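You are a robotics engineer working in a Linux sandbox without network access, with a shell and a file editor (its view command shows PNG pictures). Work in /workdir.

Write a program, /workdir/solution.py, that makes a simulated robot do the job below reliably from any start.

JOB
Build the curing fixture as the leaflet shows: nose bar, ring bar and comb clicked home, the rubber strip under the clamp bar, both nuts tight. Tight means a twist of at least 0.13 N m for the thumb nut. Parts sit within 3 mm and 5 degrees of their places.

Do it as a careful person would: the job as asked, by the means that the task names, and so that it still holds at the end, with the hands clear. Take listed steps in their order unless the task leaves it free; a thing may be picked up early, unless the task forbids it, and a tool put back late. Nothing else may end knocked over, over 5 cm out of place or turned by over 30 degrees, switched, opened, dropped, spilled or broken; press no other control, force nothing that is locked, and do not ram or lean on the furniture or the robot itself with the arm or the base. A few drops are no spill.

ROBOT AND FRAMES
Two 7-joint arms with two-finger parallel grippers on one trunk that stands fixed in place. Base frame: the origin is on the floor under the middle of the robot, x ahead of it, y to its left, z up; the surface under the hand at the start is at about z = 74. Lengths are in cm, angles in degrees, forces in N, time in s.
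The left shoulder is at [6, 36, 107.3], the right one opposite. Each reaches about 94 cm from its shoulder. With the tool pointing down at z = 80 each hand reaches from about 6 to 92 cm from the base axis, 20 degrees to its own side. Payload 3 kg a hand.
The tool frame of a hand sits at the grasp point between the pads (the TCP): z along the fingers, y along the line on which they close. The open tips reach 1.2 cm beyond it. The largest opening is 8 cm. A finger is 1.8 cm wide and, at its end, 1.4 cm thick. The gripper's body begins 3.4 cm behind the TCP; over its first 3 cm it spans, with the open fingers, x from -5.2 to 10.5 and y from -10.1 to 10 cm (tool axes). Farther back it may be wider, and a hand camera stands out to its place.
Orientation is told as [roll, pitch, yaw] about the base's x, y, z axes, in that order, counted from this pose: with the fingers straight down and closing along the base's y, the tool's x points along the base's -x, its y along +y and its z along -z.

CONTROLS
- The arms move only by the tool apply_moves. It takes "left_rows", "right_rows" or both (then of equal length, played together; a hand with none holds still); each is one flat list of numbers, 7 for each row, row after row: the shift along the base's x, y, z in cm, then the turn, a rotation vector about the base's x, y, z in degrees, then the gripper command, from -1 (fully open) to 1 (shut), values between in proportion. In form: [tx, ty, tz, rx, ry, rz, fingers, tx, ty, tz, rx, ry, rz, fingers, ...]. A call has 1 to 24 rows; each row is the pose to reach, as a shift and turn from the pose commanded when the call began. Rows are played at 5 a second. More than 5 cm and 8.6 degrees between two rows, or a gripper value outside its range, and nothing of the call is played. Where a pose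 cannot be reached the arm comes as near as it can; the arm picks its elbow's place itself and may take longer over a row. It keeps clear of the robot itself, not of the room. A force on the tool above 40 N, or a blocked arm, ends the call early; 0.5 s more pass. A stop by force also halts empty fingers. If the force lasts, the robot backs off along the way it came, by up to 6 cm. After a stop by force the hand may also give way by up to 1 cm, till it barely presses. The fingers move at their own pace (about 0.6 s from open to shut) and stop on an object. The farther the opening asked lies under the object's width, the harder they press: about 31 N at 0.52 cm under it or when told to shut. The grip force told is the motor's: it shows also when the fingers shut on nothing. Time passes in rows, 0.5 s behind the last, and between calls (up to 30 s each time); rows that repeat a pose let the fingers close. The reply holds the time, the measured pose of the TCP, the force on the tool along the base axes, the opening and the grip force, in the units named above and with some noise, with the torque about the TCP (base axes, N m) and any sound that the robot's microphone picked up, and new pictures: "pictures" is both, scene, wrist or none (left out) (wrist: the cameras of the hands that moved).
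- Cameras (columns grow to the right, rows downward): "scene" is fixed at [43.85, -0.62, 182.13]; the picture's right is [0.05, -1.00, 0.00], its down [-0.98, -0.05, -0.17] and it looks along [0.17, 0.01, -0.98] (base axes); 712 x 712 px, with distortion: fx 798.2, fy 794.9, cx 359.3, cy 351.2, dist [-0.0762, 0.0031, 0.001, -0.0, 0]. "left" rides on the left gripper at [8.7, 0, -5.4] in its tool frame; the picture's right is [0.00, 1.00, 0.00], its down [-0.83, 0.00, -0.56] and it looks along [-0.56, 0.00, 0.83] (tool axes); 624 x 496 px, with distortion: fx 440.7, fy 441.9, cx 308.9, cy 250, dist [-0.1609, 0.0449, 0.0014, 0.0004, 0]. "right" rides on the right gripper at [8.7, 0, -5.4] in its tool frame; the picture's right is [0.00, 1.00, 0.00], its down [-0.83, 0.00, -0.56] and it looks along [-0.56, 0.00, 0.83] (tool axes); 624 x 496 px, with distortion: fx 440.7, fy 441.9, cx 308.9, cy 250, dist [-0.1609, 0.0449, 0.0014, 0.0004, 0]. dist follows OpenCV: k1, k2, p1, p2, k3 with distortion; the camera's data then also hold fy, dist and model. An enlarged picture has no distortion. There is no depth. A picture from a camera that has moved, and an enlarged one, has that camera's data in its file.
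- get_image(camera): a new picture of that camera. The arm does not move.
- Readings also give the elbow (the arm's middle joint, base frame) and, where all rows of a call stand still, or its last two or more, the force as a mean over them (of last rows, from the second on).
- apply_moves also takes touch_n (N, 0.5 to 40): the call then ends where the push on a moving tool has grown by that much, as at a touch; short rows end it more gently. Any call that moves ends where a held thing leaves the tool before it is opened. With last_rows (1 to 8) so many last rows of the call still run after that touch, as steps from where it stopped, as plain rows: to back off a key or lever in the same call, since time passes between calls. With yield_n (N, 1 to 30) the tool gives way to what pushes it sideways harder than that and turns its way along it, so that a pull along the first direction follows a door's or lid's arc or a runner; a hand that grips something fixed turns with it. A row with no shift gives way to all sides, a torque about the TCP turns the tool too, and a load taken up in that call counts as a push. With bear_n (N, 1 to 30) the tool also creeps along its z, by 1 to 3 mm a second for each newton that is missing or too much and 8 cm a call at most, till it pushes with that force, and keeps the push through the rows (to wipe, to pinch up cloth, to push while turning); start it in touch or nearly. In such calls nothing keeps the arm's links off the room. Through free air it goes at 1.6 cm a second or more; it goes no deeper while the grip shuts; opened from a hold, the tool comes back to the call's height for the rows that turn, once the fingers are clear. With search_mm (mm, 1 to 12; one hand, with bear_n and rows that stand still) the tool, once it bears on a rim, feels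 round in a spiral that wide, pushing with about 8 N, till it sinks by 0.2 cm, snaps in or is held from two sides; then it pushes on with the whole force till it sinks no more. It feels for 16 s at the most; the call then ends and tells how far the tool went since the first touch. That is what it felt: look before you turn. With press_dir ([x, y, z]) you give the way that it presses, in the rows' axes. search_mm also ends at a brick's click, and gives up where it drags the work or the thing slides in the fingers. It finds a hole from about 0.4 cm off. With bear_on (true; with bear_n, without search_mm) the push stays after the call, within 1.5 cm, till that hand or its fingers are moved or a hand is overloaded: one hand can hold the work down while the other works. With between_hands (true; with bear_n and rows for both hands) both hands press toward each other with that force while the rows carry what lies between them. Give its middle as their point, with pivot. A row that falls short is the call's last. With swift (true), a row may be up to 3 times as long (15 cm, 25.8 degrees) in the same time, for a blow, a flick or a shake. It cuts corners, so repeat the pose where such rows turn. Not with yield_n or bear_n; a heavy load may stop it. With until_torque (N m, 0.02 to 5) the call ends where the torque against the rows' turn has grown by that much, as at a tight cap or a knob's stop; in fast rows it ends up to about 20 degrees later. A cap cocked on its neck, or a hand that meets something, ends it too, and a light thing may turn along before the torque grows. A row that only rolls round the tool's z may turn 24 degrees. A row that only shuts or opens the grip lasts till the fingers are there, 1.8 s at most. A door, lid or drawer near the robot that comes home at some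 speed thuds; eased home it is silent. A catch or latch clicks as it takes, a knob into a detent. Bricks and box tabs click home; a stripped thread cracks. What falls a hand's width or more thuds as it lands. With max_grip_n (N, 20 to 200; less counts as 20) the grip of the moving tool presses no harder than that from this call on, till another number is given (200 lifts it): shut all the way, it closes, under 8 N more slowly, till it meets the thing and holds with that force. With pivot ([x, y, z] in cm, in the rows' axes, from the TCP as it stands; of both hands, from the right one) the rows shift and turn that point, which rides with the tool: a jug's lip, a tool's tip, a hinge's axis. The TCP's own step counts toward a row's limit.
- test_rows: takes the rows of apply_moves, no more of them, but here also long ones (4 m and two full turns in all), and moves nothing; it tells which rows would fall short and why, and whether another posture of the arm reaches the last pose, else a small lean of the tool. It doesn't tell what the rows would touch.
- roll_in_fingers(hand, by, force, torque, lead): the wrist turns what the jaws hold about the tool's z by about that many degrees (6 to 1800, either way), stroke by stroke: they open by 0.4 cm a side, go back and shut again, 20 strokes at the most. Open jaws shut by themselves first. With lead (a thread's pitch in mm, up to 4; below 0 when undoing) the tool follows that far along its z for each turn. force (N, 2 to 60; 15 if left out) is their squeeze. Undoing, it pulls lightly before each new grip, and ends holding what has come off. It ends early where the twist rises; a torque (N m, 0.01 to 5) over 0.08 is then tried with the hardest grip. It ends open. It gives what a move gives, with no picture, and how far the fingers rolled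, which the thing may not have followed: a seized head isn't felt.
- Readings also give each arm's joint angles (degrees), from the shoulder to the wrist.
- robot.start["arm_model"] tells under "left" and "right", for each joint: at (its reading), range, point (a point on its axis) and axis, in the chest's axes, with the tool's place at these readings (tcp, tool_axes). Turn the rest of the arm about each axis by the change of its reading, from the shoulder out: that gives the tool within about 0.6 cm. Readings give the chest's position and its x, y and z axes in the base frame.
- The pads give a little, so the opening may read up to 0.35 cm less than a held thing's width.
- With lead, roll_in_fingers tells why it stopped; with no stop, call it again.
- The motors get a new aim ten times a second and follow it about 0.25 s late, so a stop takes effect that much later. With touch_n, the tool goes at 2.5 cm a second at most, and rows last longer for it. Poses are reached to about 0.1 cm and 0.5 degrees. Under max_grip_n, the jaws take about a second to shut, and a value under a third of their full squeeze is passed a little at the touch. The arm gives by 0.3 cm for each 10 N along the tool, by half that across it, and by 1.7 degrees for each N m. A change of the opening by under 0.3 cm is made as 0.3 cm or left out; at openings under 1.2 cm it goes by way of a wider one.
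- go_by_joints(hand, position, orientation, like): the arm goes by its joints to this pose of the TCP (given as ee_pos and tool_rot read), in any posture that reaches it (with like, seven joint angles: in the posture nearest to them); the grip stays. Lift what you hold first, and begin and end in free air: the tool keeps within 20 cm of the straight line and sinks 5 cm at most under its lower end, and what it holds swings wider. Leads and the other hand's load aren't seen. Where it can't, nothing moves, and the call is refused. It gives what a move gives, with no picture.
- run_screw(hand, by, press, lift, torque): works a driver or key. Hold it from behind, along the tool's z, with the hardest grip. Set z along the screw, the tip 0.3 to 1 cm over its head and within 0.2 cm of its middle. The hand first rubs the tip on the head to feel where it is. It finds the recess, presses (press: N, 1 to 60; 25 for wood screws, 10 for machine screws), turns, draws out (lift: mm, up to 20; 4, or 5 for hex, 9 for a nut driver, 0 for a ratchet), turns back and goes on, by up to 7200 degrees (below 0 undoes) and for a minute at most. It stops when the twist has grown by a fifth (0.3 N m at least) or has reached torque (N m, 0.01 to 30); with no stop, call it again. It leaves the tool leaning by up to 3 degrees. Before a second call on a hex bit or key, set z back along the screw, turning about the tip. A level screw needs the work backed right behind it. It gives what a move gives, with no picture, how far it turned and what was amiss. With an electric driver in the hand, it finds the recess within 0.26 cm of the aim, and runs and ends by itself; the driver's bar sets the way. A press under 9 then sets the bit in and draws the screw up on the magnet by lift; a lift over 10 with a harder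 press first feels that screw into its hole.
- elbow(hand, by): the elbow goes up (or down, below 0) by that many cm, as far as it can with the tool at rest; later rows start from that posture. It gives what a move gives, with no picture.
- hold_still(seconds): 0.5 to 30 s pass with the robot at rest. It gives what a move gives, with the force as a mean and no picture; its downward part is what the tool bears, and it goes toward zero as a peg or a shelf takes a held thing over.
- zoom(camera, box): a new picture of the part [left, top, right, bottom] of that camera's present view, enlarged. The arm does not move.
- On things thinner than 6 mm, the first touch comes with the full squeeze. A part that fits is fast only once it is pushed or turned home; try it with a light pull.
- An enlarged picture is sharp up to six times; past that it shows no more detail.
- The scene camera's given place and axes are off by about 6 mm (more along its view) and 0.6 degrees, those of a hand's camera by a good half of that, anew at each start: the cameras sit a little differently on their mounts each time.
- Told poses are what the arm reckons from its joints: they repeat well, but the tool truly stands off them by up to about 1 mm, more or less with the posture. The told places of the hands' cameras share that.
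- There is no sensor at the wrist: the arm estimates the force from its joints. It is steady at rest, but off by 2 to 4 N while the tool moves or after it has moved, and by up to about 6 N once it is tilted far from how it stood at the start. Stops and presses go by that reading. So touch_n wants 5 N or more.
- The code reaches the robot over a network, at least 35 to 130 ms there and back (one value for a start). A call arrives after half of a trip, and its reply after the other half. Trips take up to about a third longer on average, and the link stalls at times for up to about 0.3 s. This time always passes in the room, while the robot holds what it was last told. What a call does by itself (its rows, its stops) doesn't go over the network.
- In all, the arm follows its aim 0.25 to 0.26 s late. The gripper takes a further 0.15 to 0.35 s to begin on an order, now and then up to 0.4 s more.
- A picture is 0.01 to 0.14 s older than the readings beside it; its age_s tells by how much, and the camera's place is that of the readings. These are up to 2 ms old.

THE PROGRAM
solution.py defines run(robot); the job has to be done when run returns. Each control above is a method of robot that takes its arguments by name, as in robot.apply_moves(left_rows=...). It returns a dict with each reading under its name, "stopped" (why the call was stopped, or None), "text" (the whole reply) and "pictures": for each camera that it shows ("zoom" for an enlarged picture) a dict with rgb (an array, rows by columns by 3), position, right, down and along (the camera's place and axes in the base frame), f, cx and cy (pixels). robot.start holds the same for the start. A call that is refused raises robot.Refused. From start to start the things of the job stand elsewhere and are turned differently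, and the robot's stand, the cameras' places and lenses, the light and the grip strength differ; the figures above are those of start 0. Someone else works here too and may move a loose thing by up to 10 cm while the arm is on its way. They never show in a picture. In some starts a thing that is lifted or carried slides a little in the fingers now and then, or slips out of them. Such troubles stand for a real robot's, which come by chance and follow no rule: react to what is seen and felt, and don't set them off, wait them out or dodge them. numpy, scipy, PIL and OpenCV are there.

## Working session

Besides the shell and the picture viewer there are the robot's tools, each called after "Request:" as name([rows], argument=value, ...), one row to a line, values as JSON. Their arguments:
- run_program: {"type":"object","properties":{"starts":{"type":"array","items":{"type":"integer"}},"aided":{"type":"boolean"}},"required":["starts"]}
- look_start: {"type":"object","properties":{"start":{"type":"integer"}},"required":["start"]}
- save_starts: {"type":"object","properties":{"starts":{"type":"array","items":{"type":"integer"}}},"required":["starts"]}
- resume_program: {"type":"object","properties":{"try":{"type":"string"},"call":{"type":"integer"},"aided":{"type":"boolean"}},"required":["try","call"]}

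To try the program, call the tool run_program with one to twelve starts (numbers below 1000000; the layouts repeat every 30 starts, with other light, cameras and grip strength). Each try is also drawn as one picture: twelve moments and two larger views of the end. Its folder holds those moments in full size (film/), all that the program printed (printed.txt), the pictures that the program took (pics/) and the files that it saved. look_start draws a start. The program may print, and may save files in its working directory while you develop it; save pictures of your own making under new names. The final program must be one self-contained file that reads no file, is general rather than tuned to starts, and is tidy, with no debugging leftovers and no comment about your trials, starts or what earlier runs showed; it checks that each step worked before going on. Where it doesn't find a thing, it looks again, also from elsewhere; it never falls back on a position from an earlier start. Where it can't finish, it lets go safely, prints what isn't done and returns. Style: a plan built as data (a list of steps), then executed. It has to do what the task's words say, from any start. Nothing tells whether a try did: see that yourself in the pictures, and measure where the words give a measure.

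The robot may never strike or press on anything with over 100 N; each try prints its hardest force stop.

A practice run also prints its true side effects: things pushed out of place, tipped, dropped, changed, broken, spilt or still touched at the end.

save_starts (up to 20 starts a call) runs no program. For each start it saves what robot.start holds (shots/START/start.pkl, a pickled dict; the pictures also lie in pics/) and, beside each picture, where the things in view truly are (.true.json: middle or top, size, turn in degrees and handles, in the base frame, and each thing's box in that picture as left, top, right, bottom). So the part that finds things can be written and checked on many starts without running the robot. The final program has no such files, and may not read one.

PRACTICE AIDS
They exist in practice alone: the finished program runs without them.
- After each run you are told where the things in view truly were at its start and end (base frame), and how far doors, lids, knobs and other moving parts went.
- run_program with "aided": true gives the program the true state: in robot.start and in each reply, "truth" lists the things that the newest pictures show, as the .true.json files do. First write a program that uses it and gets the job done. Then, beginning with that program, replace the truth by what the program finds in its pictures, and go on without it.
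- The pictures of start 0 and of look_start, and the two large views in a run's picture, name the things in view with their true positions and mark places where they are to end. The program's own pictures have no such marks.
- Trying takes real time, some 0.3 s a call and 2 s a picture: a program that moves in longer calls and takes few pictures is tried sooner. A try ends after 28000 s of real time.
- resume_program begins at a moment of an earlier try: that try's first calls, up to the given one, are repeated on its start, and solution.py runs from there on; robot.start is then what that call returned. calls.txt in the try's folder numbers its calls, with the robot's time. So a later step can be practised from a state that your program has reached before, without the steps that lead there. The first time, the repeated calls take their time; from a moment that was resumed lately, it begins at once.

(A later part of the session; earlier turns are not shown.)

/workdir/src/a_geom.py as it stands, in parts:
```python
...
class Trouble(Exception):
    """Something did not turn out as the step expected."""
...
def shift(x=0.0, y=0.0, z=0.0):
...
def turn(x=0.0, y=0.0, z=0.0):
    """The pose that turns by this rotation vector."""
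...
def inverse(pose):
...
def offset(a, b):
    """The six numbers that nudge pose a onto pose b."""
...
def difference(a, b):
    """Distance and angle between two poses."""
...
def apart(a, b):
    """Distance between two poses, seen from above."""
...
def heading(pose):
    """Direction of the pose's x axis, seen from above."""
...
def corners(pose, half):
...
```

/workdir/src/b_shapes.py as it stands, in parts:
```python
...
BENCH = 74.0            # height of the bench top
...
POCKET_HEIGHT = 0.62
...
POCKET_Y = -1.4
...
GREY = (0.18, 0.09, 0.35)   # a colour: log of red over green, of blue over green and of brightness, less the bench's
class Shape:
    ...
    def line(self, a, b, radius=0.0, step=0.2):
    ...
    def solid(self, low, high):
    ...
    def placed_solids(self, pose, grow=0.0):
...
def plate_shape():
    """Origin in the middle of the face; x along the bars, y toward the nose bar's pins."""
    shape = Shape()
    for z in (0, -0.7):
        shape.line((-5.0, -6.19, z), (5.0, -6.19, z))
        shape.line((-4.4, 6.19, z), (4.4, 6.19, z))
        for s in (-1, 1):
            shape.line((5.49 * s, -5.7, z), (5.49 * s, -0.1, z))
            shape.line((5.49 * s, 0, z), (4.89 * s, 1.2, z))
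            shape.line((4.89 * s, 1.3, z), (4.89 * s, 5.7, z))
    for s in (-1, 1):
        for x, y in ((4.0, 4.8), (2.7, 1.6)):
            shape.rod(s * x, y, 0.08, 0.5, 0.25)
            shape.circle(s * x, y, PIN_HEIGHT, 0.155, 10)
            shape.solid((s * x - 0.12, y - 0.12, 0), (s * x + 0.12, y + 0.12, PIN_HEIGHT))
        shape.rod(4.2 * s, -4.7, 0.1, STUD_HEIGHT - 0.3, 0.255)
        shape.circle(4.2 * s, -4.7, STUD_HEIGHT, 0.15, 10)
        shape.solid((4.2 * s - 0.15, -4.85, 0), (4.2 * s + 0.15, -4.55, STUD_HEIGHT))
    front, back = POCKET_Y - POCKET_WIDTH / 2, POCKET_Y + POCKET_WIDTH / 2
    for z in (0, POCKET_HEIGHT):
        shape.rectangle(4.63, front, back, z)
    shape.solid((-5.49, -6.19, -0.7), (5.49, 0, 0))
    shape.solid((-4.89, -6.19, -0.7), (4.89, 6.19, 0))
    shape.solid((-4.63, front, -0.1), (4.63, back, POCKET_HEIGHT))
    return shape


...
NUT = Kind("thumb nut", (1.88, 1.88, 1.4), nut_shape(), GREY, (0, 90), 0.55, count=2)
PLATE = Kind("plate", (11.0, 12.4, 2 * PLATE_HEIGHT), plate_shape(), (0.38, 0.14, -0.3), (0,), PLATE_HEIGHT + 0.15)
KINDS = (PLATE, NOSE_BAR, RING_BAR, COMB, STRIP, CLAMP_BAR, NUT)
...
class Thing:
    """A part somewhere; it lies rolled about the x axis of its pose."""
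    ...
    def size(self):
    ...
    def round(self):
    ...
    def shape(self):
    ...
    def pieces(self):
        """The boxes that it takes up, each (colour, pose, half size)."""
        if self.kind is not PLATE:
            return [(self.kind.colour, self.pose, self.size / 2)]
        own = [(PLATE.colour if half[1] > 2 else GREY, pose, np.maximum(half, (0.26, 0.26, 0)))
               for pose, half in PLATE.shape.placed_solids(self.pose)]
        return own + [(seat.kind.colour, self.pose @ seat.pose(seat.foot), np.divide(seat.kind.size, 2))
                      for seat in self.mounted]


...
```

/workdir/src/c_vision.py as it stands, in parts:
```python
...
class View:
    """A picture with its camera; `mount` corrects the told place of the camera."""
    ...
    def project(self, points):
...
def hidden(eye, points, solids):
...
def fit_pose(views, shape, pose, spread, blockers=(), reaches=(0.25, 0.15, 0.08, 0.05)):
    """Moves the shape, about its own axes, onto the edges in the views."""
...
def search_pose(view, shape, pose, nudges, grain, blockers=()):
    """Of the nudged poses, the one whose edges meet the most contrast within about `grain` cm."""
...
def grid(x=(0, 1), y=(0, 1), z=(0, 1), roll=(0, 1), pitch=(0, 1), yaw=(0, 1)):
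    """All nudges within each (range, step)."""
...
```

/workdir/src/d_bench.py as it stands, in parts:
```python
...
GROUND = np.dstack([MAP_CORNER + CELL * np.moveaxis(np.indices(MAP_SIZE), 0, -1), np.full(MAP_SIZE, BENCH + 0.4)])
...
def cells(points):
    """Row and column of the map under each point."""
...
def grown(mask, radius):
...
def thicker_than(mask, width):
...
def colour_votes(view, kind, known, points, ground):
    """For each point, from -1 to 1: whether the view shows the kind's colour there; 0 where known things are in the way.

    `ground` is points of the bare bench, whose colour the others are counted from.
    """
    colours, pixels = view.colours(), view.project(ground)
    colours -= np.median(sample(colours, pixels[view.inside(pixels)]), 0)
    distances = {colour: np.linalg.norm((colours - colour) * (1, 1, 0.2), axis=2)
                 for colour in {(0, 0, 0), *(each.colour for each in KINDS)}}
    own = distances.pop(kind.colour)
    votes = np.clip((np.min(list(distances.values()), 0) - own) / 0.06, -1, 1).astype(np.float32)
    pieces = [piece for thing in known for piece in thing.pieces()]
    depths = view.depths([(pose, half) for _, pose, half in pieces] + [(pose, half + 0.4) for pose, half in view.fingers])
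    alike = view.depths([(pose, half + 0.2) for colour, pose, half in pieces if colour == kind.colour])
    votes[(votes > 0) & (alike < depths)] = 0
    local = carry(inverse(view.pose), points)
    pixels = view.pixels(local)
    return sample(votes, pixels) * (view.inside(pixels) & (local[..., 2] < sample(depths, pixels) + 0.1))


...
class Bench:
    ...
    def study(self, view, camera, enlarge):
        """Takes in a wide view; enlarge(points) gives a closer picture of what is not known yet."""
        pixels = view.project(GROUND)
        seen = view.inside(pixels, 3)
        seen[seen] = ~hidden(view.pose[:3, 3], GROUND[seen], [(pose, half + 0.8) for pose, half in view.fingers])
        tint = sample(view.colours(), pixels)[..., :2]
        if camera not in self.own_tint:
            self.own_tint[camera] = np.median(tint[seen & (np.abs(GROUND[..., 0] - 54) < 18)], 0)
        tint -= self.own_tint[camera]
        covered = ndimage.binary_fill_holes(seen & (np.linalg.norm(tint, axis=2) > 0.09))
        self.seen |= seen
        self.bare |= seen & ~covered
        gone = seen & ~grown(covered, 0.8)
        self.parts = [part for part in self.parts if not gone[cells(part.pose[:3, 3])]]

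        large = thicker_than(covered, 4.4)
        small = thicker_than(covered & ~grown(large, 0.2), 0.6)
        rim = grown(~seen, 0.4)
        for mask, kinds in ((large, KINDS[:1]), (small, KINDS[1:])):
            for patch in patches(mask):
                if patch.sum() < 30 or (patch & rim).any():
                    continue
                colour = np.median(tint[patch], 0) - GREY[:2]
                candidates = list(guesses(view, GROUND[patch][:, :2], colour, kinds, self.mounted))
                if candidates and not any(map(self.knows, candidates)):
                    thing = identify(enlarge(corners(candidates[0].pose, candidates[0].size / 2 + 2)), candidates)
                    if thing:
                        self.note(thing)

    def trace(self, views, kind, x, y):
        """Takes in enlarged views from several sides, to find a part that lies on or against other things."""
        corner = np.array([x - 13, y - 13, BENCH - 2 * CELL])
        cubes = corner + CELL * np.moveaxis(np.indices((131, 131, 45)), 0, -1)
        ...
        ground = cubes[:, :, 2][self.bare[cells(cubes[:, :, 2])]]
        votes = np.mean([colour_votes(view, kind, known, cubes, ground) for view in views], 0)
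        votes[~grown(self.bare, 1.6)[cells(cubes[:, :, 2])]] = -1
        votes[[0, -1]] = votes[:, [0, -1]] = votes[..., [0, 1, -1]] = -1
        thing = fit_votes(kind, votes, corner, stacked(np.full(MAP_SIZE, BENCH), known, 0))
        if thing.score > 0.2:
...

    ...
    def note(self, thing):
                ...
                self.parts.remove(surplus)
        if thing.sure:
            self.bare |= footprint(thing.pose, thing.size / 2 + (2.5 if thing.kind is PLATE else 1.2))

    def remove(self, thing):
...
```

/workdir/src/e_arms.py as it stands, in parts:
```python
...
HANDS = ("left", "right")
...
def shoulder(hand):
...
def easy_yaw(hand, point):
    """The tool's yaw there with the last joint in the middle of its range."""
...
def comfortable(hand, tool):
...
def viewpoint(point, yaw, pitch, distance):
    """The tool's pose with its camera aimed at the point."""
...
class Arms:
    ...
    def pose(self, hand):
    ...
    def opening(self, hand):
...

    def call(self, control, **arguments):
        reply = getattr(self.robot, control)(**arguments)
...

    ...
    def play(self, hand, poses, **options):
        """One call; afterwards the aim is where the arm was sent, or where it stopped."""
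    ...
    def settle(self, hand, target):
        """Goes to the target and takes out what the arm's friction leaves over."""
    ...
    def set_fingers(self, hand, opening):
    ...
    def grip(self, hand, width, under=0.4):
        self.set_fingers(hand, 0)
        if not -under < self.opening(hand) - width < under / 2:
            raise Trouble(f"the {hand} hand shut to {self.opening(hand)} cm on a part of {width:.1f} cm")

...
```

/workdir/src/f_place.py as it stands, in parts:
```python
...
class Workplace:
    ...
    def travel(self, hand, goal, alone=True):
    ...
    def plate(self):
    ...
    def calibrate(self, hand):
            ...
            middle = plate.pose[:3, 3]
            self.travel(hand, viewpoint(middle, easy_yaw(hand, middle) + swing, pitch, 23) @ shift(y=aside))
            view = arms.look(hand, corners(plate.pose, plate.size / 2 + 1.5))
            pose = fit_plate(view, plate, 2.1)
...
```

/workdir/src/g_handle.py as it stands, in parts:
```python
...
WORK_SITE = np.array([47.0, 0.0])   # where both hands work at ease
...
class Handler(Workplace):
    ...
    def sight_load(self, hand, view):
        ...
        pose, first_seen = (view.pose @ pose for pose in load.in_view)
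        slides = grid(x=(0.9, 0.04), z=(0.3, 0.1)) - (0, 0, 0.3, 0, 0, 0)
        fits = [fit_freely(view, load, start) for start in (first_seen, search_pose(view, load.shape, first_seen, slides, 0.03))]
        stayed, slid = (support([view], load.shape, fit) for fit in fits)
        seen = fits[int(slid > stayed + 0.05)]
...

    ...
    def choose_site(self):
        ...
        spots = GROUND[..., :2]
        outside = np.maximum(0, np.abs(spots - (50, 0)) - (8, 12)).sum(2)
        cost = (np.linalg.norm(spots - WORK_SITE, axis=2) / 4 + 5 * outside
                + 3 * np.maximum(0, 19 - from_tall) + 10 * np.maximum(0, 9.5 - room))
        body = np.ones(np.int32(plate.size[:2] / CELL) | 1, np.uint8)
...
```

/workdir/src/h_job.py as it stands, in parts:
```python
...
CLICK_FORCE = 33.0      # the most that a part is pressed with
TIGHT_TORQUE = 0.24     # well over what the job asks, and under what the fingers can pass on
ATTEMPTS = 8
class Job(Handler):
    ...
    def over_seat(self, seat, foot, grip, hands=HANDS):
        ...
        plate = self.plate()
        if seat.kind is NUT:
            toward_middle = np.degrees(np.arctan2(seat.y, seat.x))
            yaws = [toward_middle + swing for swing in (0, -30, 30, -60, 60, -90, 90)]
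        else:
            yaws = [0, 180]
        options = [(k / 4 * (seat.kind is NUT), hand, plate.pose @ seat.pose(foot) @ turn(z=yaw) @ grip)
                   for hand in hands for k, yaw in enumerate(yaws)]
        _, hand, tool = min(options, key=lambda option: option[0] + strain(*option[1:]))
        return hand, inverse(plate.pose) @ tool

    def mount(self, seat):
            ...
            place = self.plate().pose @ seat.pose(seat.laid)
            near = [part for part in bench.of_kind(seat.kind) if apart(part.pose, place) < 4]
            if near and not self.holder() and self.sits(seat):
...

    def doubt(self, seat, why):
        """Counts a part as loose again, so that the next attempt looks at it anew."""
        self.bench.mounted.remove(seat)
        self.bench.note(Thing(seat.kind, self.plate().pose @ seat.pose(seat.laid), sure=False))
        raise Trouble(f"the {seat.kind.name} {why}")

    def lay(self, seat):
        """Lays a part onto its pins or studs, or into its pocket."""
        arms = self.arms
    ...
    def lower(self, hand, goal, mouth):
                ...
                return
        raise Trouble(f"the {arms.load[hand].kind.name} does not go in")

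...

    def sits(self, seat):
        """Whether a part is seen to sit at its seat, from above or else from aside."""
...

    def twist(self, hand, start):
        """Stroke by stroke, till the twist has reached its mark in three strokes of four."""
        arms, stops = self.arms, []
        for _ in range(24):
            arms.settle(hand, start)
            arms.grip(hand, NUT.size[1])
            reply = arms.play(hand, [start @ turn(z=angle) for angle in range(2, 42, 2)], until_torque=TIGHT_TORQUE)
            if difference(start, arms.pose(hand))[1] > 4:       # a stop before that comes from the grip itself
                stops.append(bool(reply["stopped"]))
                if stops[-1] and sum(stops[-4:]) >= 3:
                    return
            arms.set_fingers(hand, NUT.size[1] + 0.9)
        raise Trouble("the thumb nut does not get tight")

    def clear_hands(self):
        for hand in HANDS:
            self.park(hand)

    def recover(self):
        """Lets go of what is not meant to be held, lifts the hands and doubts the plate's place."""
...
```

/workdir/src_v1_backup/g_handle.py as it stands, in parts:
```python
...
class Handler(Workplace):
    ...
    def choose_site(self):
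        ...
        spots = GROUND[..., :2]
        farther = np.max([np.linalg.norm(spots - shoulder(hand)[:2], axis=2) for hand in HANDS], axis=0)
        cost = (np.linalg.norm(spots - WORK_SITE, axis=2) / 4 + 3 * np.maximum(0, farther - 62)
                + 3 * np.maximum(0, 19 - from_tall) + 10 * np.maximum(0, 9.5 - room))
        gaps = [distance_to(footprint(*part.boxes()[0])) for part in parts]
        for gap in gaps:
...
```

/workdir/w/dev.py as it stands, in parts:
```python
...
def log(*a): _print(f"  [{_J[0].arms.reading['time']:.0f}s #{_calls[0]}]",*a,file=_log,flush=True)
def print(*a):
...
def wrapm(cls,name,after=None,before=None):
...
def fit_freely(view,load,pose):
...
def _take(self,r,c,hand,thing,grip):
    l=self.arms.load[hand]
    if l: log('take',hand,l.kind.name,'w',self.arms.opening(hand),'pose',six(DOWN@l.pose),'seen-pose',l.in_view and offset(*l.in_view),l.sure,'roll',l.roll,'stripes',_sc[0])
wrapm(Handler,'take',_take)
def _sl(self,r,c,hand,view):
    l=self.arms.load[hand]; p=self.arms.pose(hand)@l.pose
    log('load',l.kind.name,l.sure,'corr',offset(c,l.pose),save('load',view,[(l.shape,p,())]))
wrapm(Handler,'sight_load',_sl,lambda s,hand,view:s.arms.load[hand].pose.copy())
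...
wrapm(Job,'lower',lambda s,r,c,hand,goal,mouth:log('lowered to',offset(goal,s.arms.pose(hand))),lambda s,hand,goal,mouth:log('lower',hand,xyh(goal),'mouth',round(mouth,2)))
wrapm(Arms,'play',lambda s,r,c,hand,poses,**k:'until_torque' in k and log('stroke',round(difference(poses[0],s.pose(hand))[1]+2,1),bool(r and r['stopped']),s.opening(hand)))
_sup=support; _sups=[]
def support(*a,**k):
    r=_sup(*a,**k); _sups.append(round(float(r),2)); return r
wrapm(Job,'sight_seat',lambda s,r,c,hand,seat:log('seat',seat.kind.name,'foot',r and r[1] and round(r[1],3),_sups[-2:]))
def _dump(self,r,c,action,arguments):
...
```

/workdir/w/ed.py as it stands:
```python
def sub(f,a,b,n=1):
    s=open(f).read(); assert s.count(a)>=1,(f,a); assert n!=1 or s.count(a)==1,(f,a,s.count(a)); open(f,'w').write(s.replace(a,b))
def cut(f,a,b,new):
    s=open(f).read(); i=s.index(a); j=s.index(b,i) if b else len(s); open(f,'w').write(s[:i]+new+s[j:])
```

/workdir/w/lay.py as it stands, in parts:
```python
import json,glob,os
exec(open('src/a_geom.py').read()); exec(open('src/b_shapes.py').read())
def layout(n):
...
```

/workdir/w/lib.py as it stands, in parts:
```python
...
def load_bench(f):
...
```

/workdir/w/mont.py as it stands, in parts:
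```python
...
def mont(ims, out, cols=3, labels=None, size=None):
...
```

```bash
cd /workdir; python3 - <<'E'
import sys; sys.path.insert(0,'w')
from ed import *
f='src/h_job.py'
cut(f,'    def twist(self','    def clear_hands','''    def twist(self, hand, start):
        """Stroke by stroke, till the nut has twice been felt to withstand the full twist at rest."""
        arms, slack, withstood = self.arms, [], 0
        for _ in range(24):
            arms.settle(hand, start)
            slack.append(arms.torque(hand))
            arms.grip(hand, NUT.size[1])
            if arms.play(hand, [start @ turn(z=angle) for angle in range(2, 42, 2)], until_torque=TIGHT_TORQUE)["stopped"]:
                for _ in range(4):
                    arms.play(hand, [arms.aim[hand] @ turn(z=1.5)] * 3)
                    if arms.torque(hand) - np.mean(slack) > TIGHT_TORQUE:
                        withstood += 1
                        break
            if withstood == 2:
                return
            arms.set_fingers(hand, NUT.size[1] + 0.9)
        raise Trouble("the thumb nut does not get tight")

''')
sub(f,'TIGHT_TORQUE = 0.24 ','TIGHT_TORQUE = 0.22 ')
cut(f,'''        if seat.kind is NUT:
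            rival''','    def sits','''        if seat.kind is NUT:
            start, spread = search_pose(view, shape, expected, grid(z=(0.4, 0.04)), 0.05), [0.01, 0.01, 0.3, 0.1, 0.1, 0]
        else:
            start, spread = expected, [0.1, 0.1, 0.1, 0.5, 1, 1]
        seen = fit_pose([view], shape, start, spread, reaches=(0.12, 0.08, 0.05))
        miss, foot = offset(expected, seen), (inverse(plate) @ seen)[2, 3] - seat.kind.size[2] / 2
        in_place = np.abs(miss[:2]).max() < 0.25 and seat.foot - 0.2 < foot < seat.laid + 0.2 and np.abs(miss[3:]).max() < 3
        return plate, foot if in_place and support([view], shape, seen) > 0.65 else None

''')
sub(f,"if apart(part.pose, place) < 4]","if apart(part.pose, place) < 4 and not part.fallen]")
cut(f,'    def doubt','    def lay','''    def doubt(self, seat, why):
        """Counts a part as loose again: the next attempt looks at a nut anew, and lays any other part anew."""
        stuck = seat.kind is not NUT
        self.bench.mounted.remove(seat)
        self.bench.note(Thing(seat.kind, self.plate().pose @ seat.pose(seat.laid), sure=stuck, fallen=stuck))
        raise Trouble(f"the {seat.kind.name} {why}")

''')
sub(f,'''        raise Trouble(f"the {arms.load[hand].kind.name} does not go in")''','''        arms.load[hand].sure = False
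        raise Trouble(f"the {arms.load[hand].kind.name} does not go in")''')
f='src/e_arms.py'
sub(f,'''    def call(self''','''    def torque(self, hand):
        """The torque on the tool about the vertical."""
        return self.reading[f"{hand}_wrist_torque"][2]

    def call(self''')
sub(f,"if not -under < self.opening(hand) - width < under / 2:","if not max(0.5, width - under) < self.opening(hand) < width + under / 2:")
f='src/g_handle.py'
sub(f,'''        slides = grid(x=(0.9, 0.04), z=(0.3, 0.1)) - (0, 0, 0.3, 0, 0, 0)
        fits = [fit_freely(view, load, start) for start in (first_seen, search_pose(view, load.shape, first_seen, slides, 0.03))]
''','''        sunk = search_pose(view, load.shape, first_seen @ shift(z=-0.4), grid(z=(0.4, 0.03)), 0.03)
        fits = [fit_freely(view, load, start) for start in (first_seen, sunk)]
''')
sub(f,'''        outside = np.maximum(0, np.abs(spots - (50, 0)) - (8, 12)).sum(2)
        cost = (np.linalg.norm(spots - WORK_SITE, axis=2) / 4 + 5 * outside
''','''        farther = np.max([np.linalg.norm(spots - shoulder(hand)[:2], axis=2) for hand in HANDS], axis=0)
        outside = np.maximum(0, np.abs(spots - (50, 0)) - (8, 12)).sum(2) + np.maximum(0, farther - 62)
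        cost = (np.linalg.norm(spots - WORK_SITE, axis=2) / 4 + 5 * outside
''')
f='src/d_bench.py'
sub(f,'''        votes = np.mean([colour_votes(view, kind, known, cubes, ground) for view in views], 0)
        votes[~grown(self.bare, 1.6)[cells(cubes[:, :, 2])]] = -1
''','''        foreign = thicker_than(~self.bare, 4.0)
        votes = np.zeros(cubes.shape[:3])
        for view in views:
            eye, vote = view.pose[:3, 3], colour_votes(view, kind, known, cubes, ground)
            behind = eye + (cubes - eye) * (eye[2] - BENCH) / (eye[2] - cubes[..., 2:])
            votes += np.where(grown(foreign, 1.0)[cells(behind)], np.minimum(vote, 0), vote) / len(views)
        votes[foreign[cells(cubes[:, :, 2])]] = -1
''')
sub(f,"        if thing.sure:\n","        if thing.sure and not thing.fallen:\n")
sub(f,'''                if patch.sum() < 30 or (patch & rim).any():
''','''                if patch.sum() < 30 or (patch & rim).any() or (mask is small and self.plate_hides(view, GROUND[patch])):
''')
sub(f,'''    def trace(self''','''    def plate_hides(self, view, points):
        """Whether what the view shows at these points is a piece of the plate or of what is built onto it."""
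        pieces = self.plate.pieces() if self.plate and self.plate.sure else []
        return hidden(view.pose[:3, 3], points, [(pose, half + 0.3) for _, pose, half in pieces]).mean() > 0.5

    def trace(self''')
f='src/f_place.py'
sub(f,'''            self.travel(hand, viewpoint(middle, easy_yaw(hand, middle) + swing, pitch, 23) @ shift(y=aside))
''','''            posts = [viewpoint(middle, easy_yaw(hand, middle) + swing * share, pitch, 23) @ shift(y=aside)
                     for share in (1, 0.75, 0.5, 0.25)]
            self.travel(hand, next((post for post in posts if comfortable(hand, post)), posts[-1]))
''')
sub('w/dev.py',"wrapm(Arms,'play',lambda s,r,c,hand,poses,**k:'until_torque' in k and log('stroke',round(difference(poses[0],s.pose(hand))[1]+2,1),bool(r and r['stopped']),s.opening(hand)))","wrapm(Arms,'play',lambda s,r,c,hand,poses,**k:'until_torque' in k and log('stroke',round(difference(poses[0],s.pose(hand))[1]+2,1),bool(r and r['stopped']),s.opening(hand)))\nwrapm(Arms,'torque',lambda s,r,c,hand:log('torque',r,'held' if s.asked[hand]==0 else ''))")
sub('w/dev.py',"_sups[-2:]","_sups[-1:]")
sub('w/dev.py',"l.sure,'corr'","l.sure,_sups[-2:],'corr'")
sub('w/dev.py',"l.sure,'roll'","l.sure,_sups[-1:],'roll'")
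E
cd w; cat > tr.py <<'E'
from lib import *
ims=[]
_fv=fit_votes; last=[None]
def fit_votes(*a): last[0]=_fv(*a); return last[0]
for f in [f for a in sys.argv[1:] for f in sorted(glob.glob('/workdir/runs/'+a+'.pkl'))]:
    d=pickle.load(open(f,'rb')); b,_=load_bench(d['bench']); views=[]
    for s in d['views']: v=View.__new__(View); v.__dict__.update(s); views.append(v)
    kind={k.name:k for k in KINDS}[d['kind']]; t0=time.time(); b.trace(views,kind,d['x'],d['y']); t=last[0]
    print(f[14:],kind.name,f'{t.score:.2f}',t.roll,t.pose[:3,3],round(heading(t.pose)),t.pose[2,:2],f'{time.time()-t0:.1f}s')
    for v in views:
        im=v.rgb.copy(); u=v.project(corners(t.pose,t.size/2))
        for i,j in itertools.combinations(range(8),2):
            if i^j in(1,2,4): cv2.line(im,tuple(np.int32(u[i])),tuple(np.int32(u[j])),(255,255,0),1,cv2.LINE_AA)
        m=np.int32(np.clip(u.mean(0),150,v.size-150)); ims.append(cv2.resize(im[max(0,m[1]-150):m[1]+150,max(0,m[0]-150):m[0]+150],(300,300)))
mont(ims,'a.png',6,['']*len(ims),size=300)
E
OMP_NUM_THREADS=1 python3 tr.py 029_start38/t026 029_start38/t027 029_start41/t033 029_start41/t036
```

```text
Traceback (most recent call last):
  File "/workdir/w/tr.py", line 9, in <module>
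    print(f[14:],kind.name,f'{t.score:.2f}',t.roll,t.pose[:3,3],round(heading(t.pose)),t.pose[2,:2],f'{time.time()-t0:.1f}s')
                              ^^^^^^^
AttributeError: 'NoneType' object has no attribute 'score'
```

View /workdir/w/a.png

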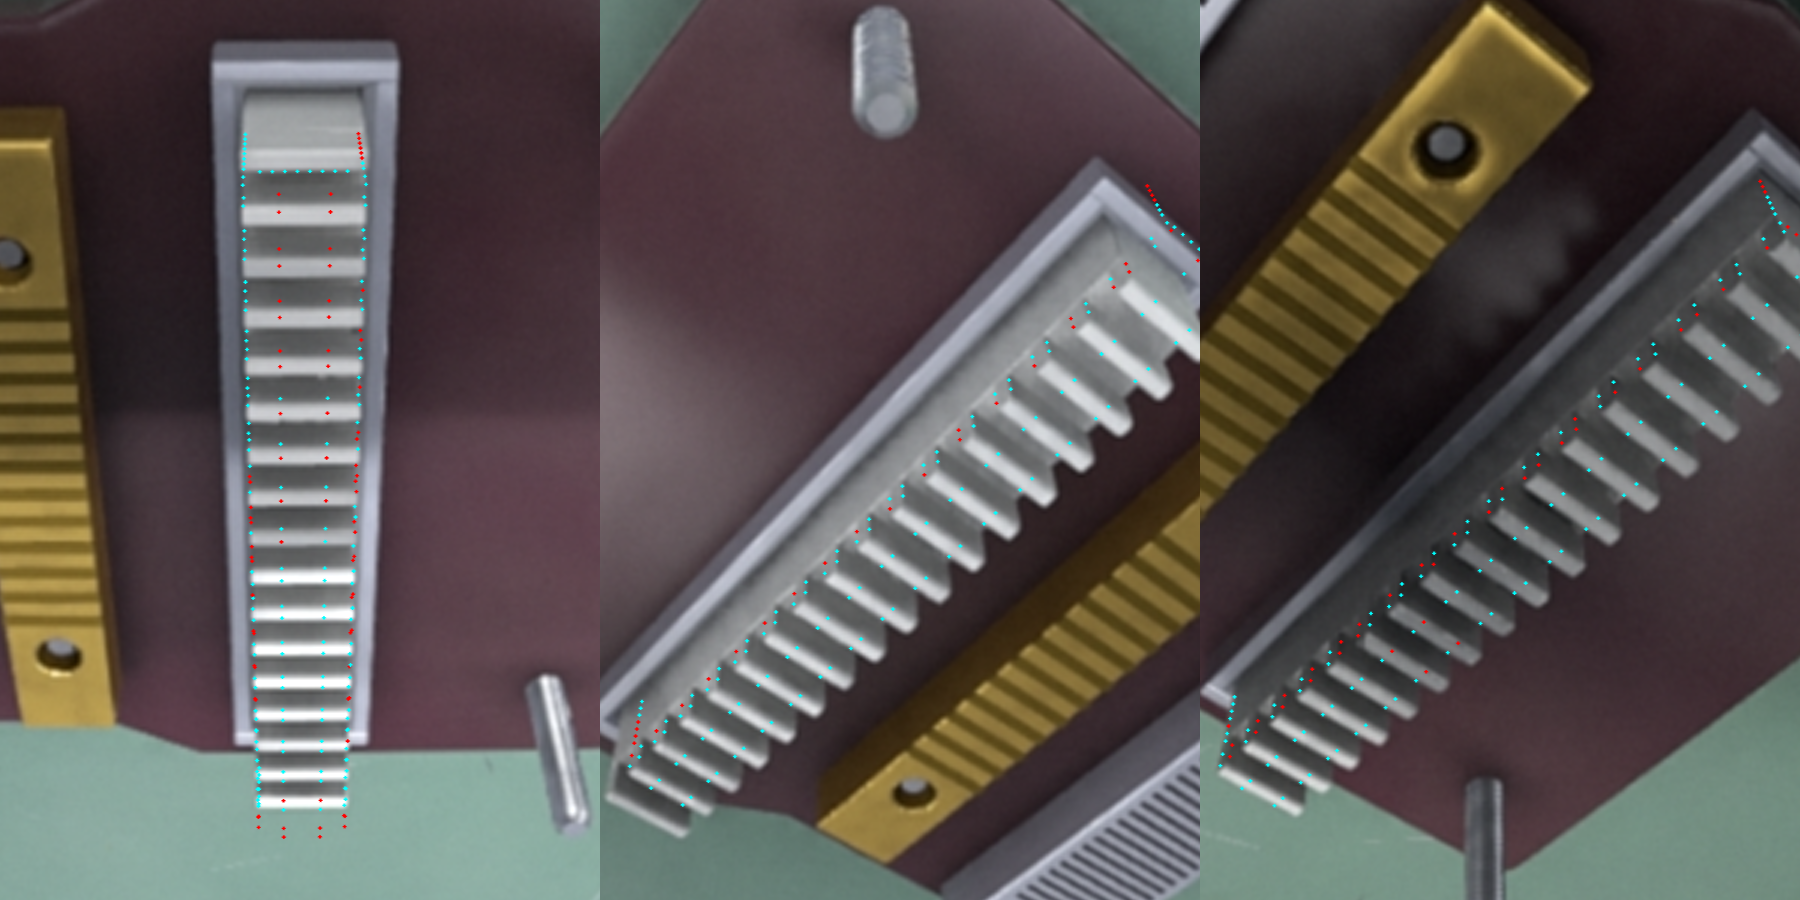

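```bash
cd /workdir/w; sed -i 's/^def fit_votes(\*a): last\[0\]=_fv(\*a); return last\[0\]/def fit_votes(*a): last[0]=_fv(*a); last[1:]=a; return last[0]\nimport lib; lib.fit_votes=fit_votes/' tr.py; OMP_NUM_THREADS=1 python3 tr.py 029_start38/t026 029_start41/t033 029_start41/t034 029_start41/t036
```

```text
029_start38/t026.pkl comb 0.04 0 [49.62  0.1  76.08] 0 [-0.    0.67] 4.2s
029_start41/t033.pkl comb 0.01 0 [41.49 -3.52 74.98] 132 [-0.01 -0.39] 4.0s
029_start41/t034.pkl comb 0.01 90 [39.9   0.56 74.91] 90 [-0.05  0.32] 4.0s
029_start41/t036.pkl comb -0.21 0 [ 79.48 -17.98  78.09] 93 [-0.83 -0.03] 3.9s
```

```bash
cd /workdir; python3 - <<'E'
import sys; sys.path.insert(0,'w')
from ed import *
f='src/b_shapes.py'
sub(f,'''    shape.solid((-4.63, front, -0.1), (4.63, back, POCKET_HEIGHT))
''','''    for s in (-1, 1):
        shape.solid((-4.63, POCKET_Y + 0.78 * s - 0.1, 0), (4.63, POCKET_Y + 0.78 * s + 0.1, POCKET_HEIGHT))
        shape.solid((4.53 * s - 0.1, front, 0), (4.53 * s + 0.1, back, POCKET_HEIGHT))
''')
sub(f,'''        own = [(PLATE.colour if half[1] > 2 else GREY, pose, np.maximum(half, (0.26, 0.26, 0)))
               for pose, half in PLATE.shape.placed_solids(self.pose)]
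''','''        own = [(PLATE.colour if half[1] > 2 else GREY, pose, half if half.max() > 2 or half[1] > 0.5 else np.r_[0.26, 0.26, half[2]])
               for pose, half in PLATE.shape.placed_solids(self.pose)]
''')
sub('src/d_bench.py','(pose, half + 0.2) for colour','(pose, half + 0.1) for colour')
E
cd w; cat > tv.py <<'E'
from lib import *
import lib
ims=[]
_s=lib.sample
def samp(im,px):
    if im.ndim==2 and im.min()>=-1 and im.max()<=1: ims.append(np.dstack([np.clip(-im,0,1)*120,np.clip(im,0,1)*255,(im==0)*255]).astype(np.uint8))
    return _s(im,px)
lib.sample=samp
_fv=fit_votes; last=[None]
def fv(*a): last[0]=_fv(*a); return last[0]
lib.fit_votes=fv
d=pickle.load(open('/workdir/runs/'+sys.argv[1]+'.pkl','rb')); b,_=load_bench(d['bench']); views=[]
for s in d['views']: v=View.__new__(View); v.__dict__.update(s); views.append(v)
kind={k.name:k for k in KINDS}[d['kind']]; b.trace(views,kind,d['x'],d['y']); t=last[0]; print(t.score,t.pose[:3,3],t.roll)
mont([v.rgb for v in views]+ims,'a.png',3,['']*6,size=520)
E
OMP_NUM_THREADS=1 python3 tv.py 029_start38/t026
```

```text
0.49033575701078674 [49.92  1.28 77.77] 0
```

View /workdir/w/a.png

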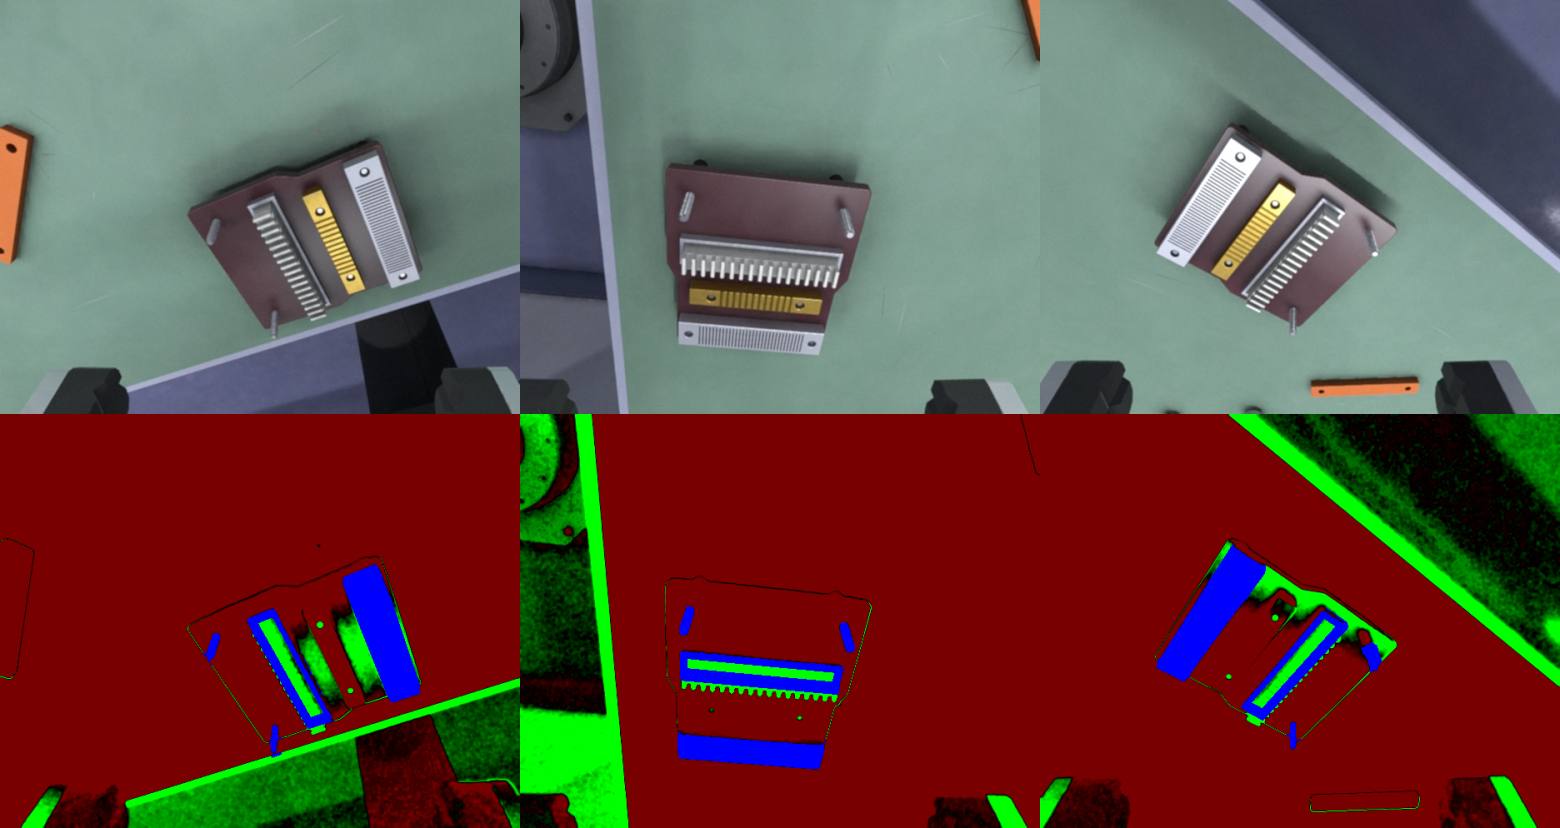

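```bash
cd /workdir && ls && ls w src && wc -l src/*.py && cat w/build.sh && cat w/dev.py
```

```text
__pycache__
old
pics
runs
shots
solution.py
src
src_v1_backup
start0
w
src:
a_geom.py
b_shapes.py
c_vision.py
d_bench.py
e_arms.py
f_place.py
g_handle.py
h_job.py

w:
a.png
b.png
ba0.py
build.sh
c1.py
c2.py
chaos.py
col.py
dbg.py
dev.py
ed.py
exp1.py
exp2.py
exp3.py
exp4.py
exp5.py
exp6.py
exp7.py
exp8.py
exp9.py
exp_common.py
exp_res.py
fitdbg.py
geo1.py
geo2.py
geo2b.py
lay.py
lib.py
lib0.py
m0.png
m12.png
m18.png
m20.py
m6.png
maps.py
mont.py
only_survey.py
probe.py
resume_t.py
shape0.py
show.py
state.py
t.py
t_find.py
tr.py
tv.py
x_twist.py
  104 src/a_geom.py
  235 src/b_shapes.py
  210 src/c_vision.py
  311 src/d_bench.py
  248 src/e_arms.py
  140 src/f_place.py
  338 src/g_handle.py
  276 src/h_job.py
 1862 total
#!/bin/bash
# usage: build.sh [extra files]
cd /workdir; cat src/*.py "$@" > solution.py; python3 -m py_compile solution.py && wc -l solution.py

# ---- development only
import pickle, time as _time, traceback
np.set_printoptions(precision=2, suppress=True, linewidth=190)
def six(p): return np.r_[p[:3,3],rotation_vector(p)]
def xyh(p): return f"({p[0,3]:.2f},{p[1,3]:.2f},{p[2,3]:.2f} h{heading(p):.1f})"
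def overlay(v,items,scale=1.0,within=0.045):
    im=cv2.resize(v.rgb,None,fx=scale,fy=scale,interpolation=cv2.INTER_CUBIC)
    for s,pose,bl in items:
        m=match_edges(v,s,pose,within,bl)
        if m:
            u=v.project(carry(pose,m.points)); ok=m.found&(np.abs(m.misses(pose))<np.maximum(within,1/m.scale))
            for a,o in zip(u,ok): cv2.circle(im,tuple(int(round(((k+.5)*scale-.5)*16)) for k in a),14,(0,255,255) if o else (255,0,0),-1,cv2.LINE_AA,4)
    return im
_odd={}; _n=[0]; _J=[None]; _calls=[0]
def save(tag,v,items):
    _n[0]+=1; cv2.imwrite(f'o{_n[0]:03d}_{tag}.jpg',overlay(v,items)[...,::-1]); return f'o{_n[0]:03d}'
_log=open('log.txt','w'); _print=print
def log(*a): _print(f"  [{_J[0].arms.reading['time']:.0f}s #{_calls[0]}]",*a,file=_log,flush=True)
def print(*a):
    _print(*a,file=_log,flush=True)
    if str(a[0]).startswith((' ','Stopped','The fix')): _print(f"[{_J[0].arms.reading['time']:.0f}s #{_calls[0]}]",*a)
def wrapm(cls,name,after=None,before=None):
    f=getattr(cls,name)
    def g(self,*a,**k):
        c=before(self,*a,**k) if before else None
        r=None
        try:
            r=f(self,*a,**k); return r
        finally:
            if after: after(self,r,c,*a,**k)
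    g.__name__=name; setattr(cls,name,g)
def _init(self,r,c,robot): _J[0]=self
wrapm(Workplace,'__init__',_init)
def _call(self,r,c,control,**k):
    _calls[0]+=1
    if r and 'leant' in r['text']: print(' LEANT',[l for l in r['text'].split('\n') if 'leant' in l])
    if r and 'left_elbow' in r:
        for h in HANDS:
            q=r[h+'_joint angles']
            if (abs(r[h+'_elbow'][1])>42 or max(abs(q[0]),abs(q[2]))>75 or abs(q[4])>140) and _odd.get(h)!=round(q[0]/5): _odd[h]=round(q[0]/5); log('POSTURE',h,q,r[h+'_elbow'],r[h+'_ee_pos'])
    if r and 'until_torque' not in k and (r.get('stopped') or r.get('heard') or 'bear_n' in k or control=='roll_in_fingers'):
        h=k.get('hand') or ('left' if 'left_rows' in k else 'right')
        log(control,h,{a:b for a,b in k.items() if not a.endswith('rows')},'pos',r.get(h+'_ee_pos'),'F',r.get(h+'_force'),'w',r.get(h+'_width'),r.get('fingers rolled') or '',r.get('heard') or '',(r.get('stopped') or '')[:90])
wrapm(Arms,'call',_call)
_sc=[None]; _stripe=stripe_contrast; _ff=fit_freely
def fit_freely(view,load,pose):
    r=_ff(view,load,pose); _sc[0]=round(float(_stripe(view,load.size,r)),3); return r
def _sight(self,r,c,view,thing,span,blockers=()):
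    log('sight',thing.kind.name,thing.roll,f'{thing.score:.2f}',xyh(thing.pose),'moved',offset(c,thing.pose)[[0,1,5]],save(thing.kind.name.split()[0],view,[(thing.shape,thing.pose,blockers)]))
wrapm(Workplace,'sight',_sight,lambda s,view,thing,*a:thing.pose.copy())
def _note(self,r,c,thing): log('note',thing.kind.name,thing.roll,f'{thing.score:.2f}',xyh(thing.pose),thing.sure)
wrapm(Bench,'note',_note)
def _take(self,r,c,hand,thing,grip):
    l=self.arms.load[hand]
    if l: log('take',hand,l.kind.name,'w',self.arms.opening(hand),'pose',six(DOWN@l.pose),'seen-pose',l.in_view and offset(*l.in_view),l.sure,_sups[-1:],'roll',l.roll,'stripes',_sc[0])
wrapm(Handler,'take',_take)
def _sl(self,r,c,hand,view):
    l=self.arms.load[hand]; p=self.arms.pose(hand)@l.pose
    log('load',l.kind.name,l.sure,_sups[-2:],'corr',offset(c,l.pose),save('load',view,[(l.shape,p,())]))
wrapm(Handler,'sight_load',_sl,lambda s,hand,view:s.arms.load[hand].pose.copy())
wrapm(Workplace,'calibrate',lambda s,r,c,hand:log('mount',hand,six(s.arms.mount[hand]),xyh(s.bench.plate.pose)))
wrapm(Handler,'approach',None,lambda s,thing,hand,tool,op:log('approach',thing.kind.name,'FALLEN'*thing.fallen,hand,six(inverse(thing.pose)@tool@DOWN),'open',round(op,2),round(swivel(hand,tool)),round(stretch(hand,tool),1)))
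wrapm(Handler,'choose_push',lambda s,r,c,thing:print(' push',thing.kind.name,r and (r[0].kind.name,r[1][:2],r[2])))
wrapm(Workplace,'look_over',None,lambda s,x,y:log('look_over',round(x),round(y)))
_fv=fit_votes; _last=[None]
def fit_votes(*a):
    _last[0]=_fv(*a); return _last[0]
def _tr(self,r,c,views,kind,x,y):
    t=_last[0]; ims=[]
    for v in views:
        im=v.rgb.copy(); u=v.project(corners(t.pose,t.size/2))
        for i,j in itertools.combinations(range(8),2):
            if i^j in(1,2,4): cv2.line(im,tuple(np.int32(u[i])),tuple(np.int32(u[j])),(255,255,0),1,cv2.LINE_AA)
        m=np.int32(np.clip(u.mean(0),200,v.size-200)); ims.append(cv2.resize(im[max(0,m[1]-200):m[1]+200,max(0,m[0]-200):m[0]+200],(400,400)))
    _n[0]+=1; cv2.imwrite(f't{_n[0]:03d}.jpg',np.hstack(ims)[...,::-1])
    pickle.dump(dict(views=[dict(v.__dict__,_smooth={}) for v in views],kind=kind.name,x=x,y=y,bench=c),open(f't{_n[0]:03d}.pkl','wb'))
    print(' trace',kind.name,f'{t.score:.2f}',t.roll,xyh(t.pose),'tilt',t.pose[2,:2],f't{_n[0]:03d}')
SEATS=[*CLICK_SEATS,STRIP_SEAT,CLAMP_SEAT,*NUT_SEATS]
def _pack(b): return dict(seen=np.packbits(b.seen),bare=np.packbits(b.bare),own=b.own_tint,things=[(t.kind.name,t.pose,t.roll,t.sure) for t in b.things()],mounted=[SEATS.index(s) for s in b.mounted])
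wrapm(Bench,'trace',_tr,lambda s,*a:_pack(s))
wrapm(Handler,'choose_site',lambda s,r,c:r and log('site',xyh(r[0]),[p.kind.name for p in r[1]]))
wrapm(Handler,'put_down',None,lambda s,hand,tool:log('put_down',hand,s.arms.load[hand].kind.name,xyh(tool)))
wrapm(Job,'lower',lambda s,r,c,hand,goal,mouth:log('lowered to',offset(goal,s.arms.pose(hand))),lambda s,hand,goal,mouth:log('lower',hand,xyh(goal),'mouth',round(mouth,2)))
wrapm(Arms,'play',lambda s,r,c,hand,poses,**k:'until_torque' in k and log('stroke',round(difference(poses[0],s.pose(hand))[1]+2,1),bool(r and r['stopped']),s.opening(hand)))
wrapm(Arms,'torque',lambda s,r,c,hand:log('torque',r,'held' if s.asked[hand]==0 else ''))
_sup=support; _sups=[]
def support(*a,**k):
    r=_sup(*a,**k); _sups.append(round(float(r),2)); return r
wrapm(Job,'sight_seat',lambda s,r,c,hand,seat:log('seat',seat.kind.name,'foot',r and r[1] and round(r[1],3),_sups[-1:]))
def _dump(self,r,c,action,arguments):
    a=self.arms
    pickle.dump(dict(_pack(self.bench),mount=a.mount,asked=a.asked,latched=a.latched,calls=_calls[0],aim=a.aim,site=self.site,pics={h:dict(a.robot.start['pictures'][h],rgb=np.zeros((496,624,1),bool)) for h in HANDS}),open(f'state{_calls[0]:04d}.pkl','wb'))
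    log('step ended',r or '')
wrapm(Job,'carry_out',_dump)
PLAN=[(n,getattr(Job,a.__name__),*r) for n,a,*r in PLAN]
```

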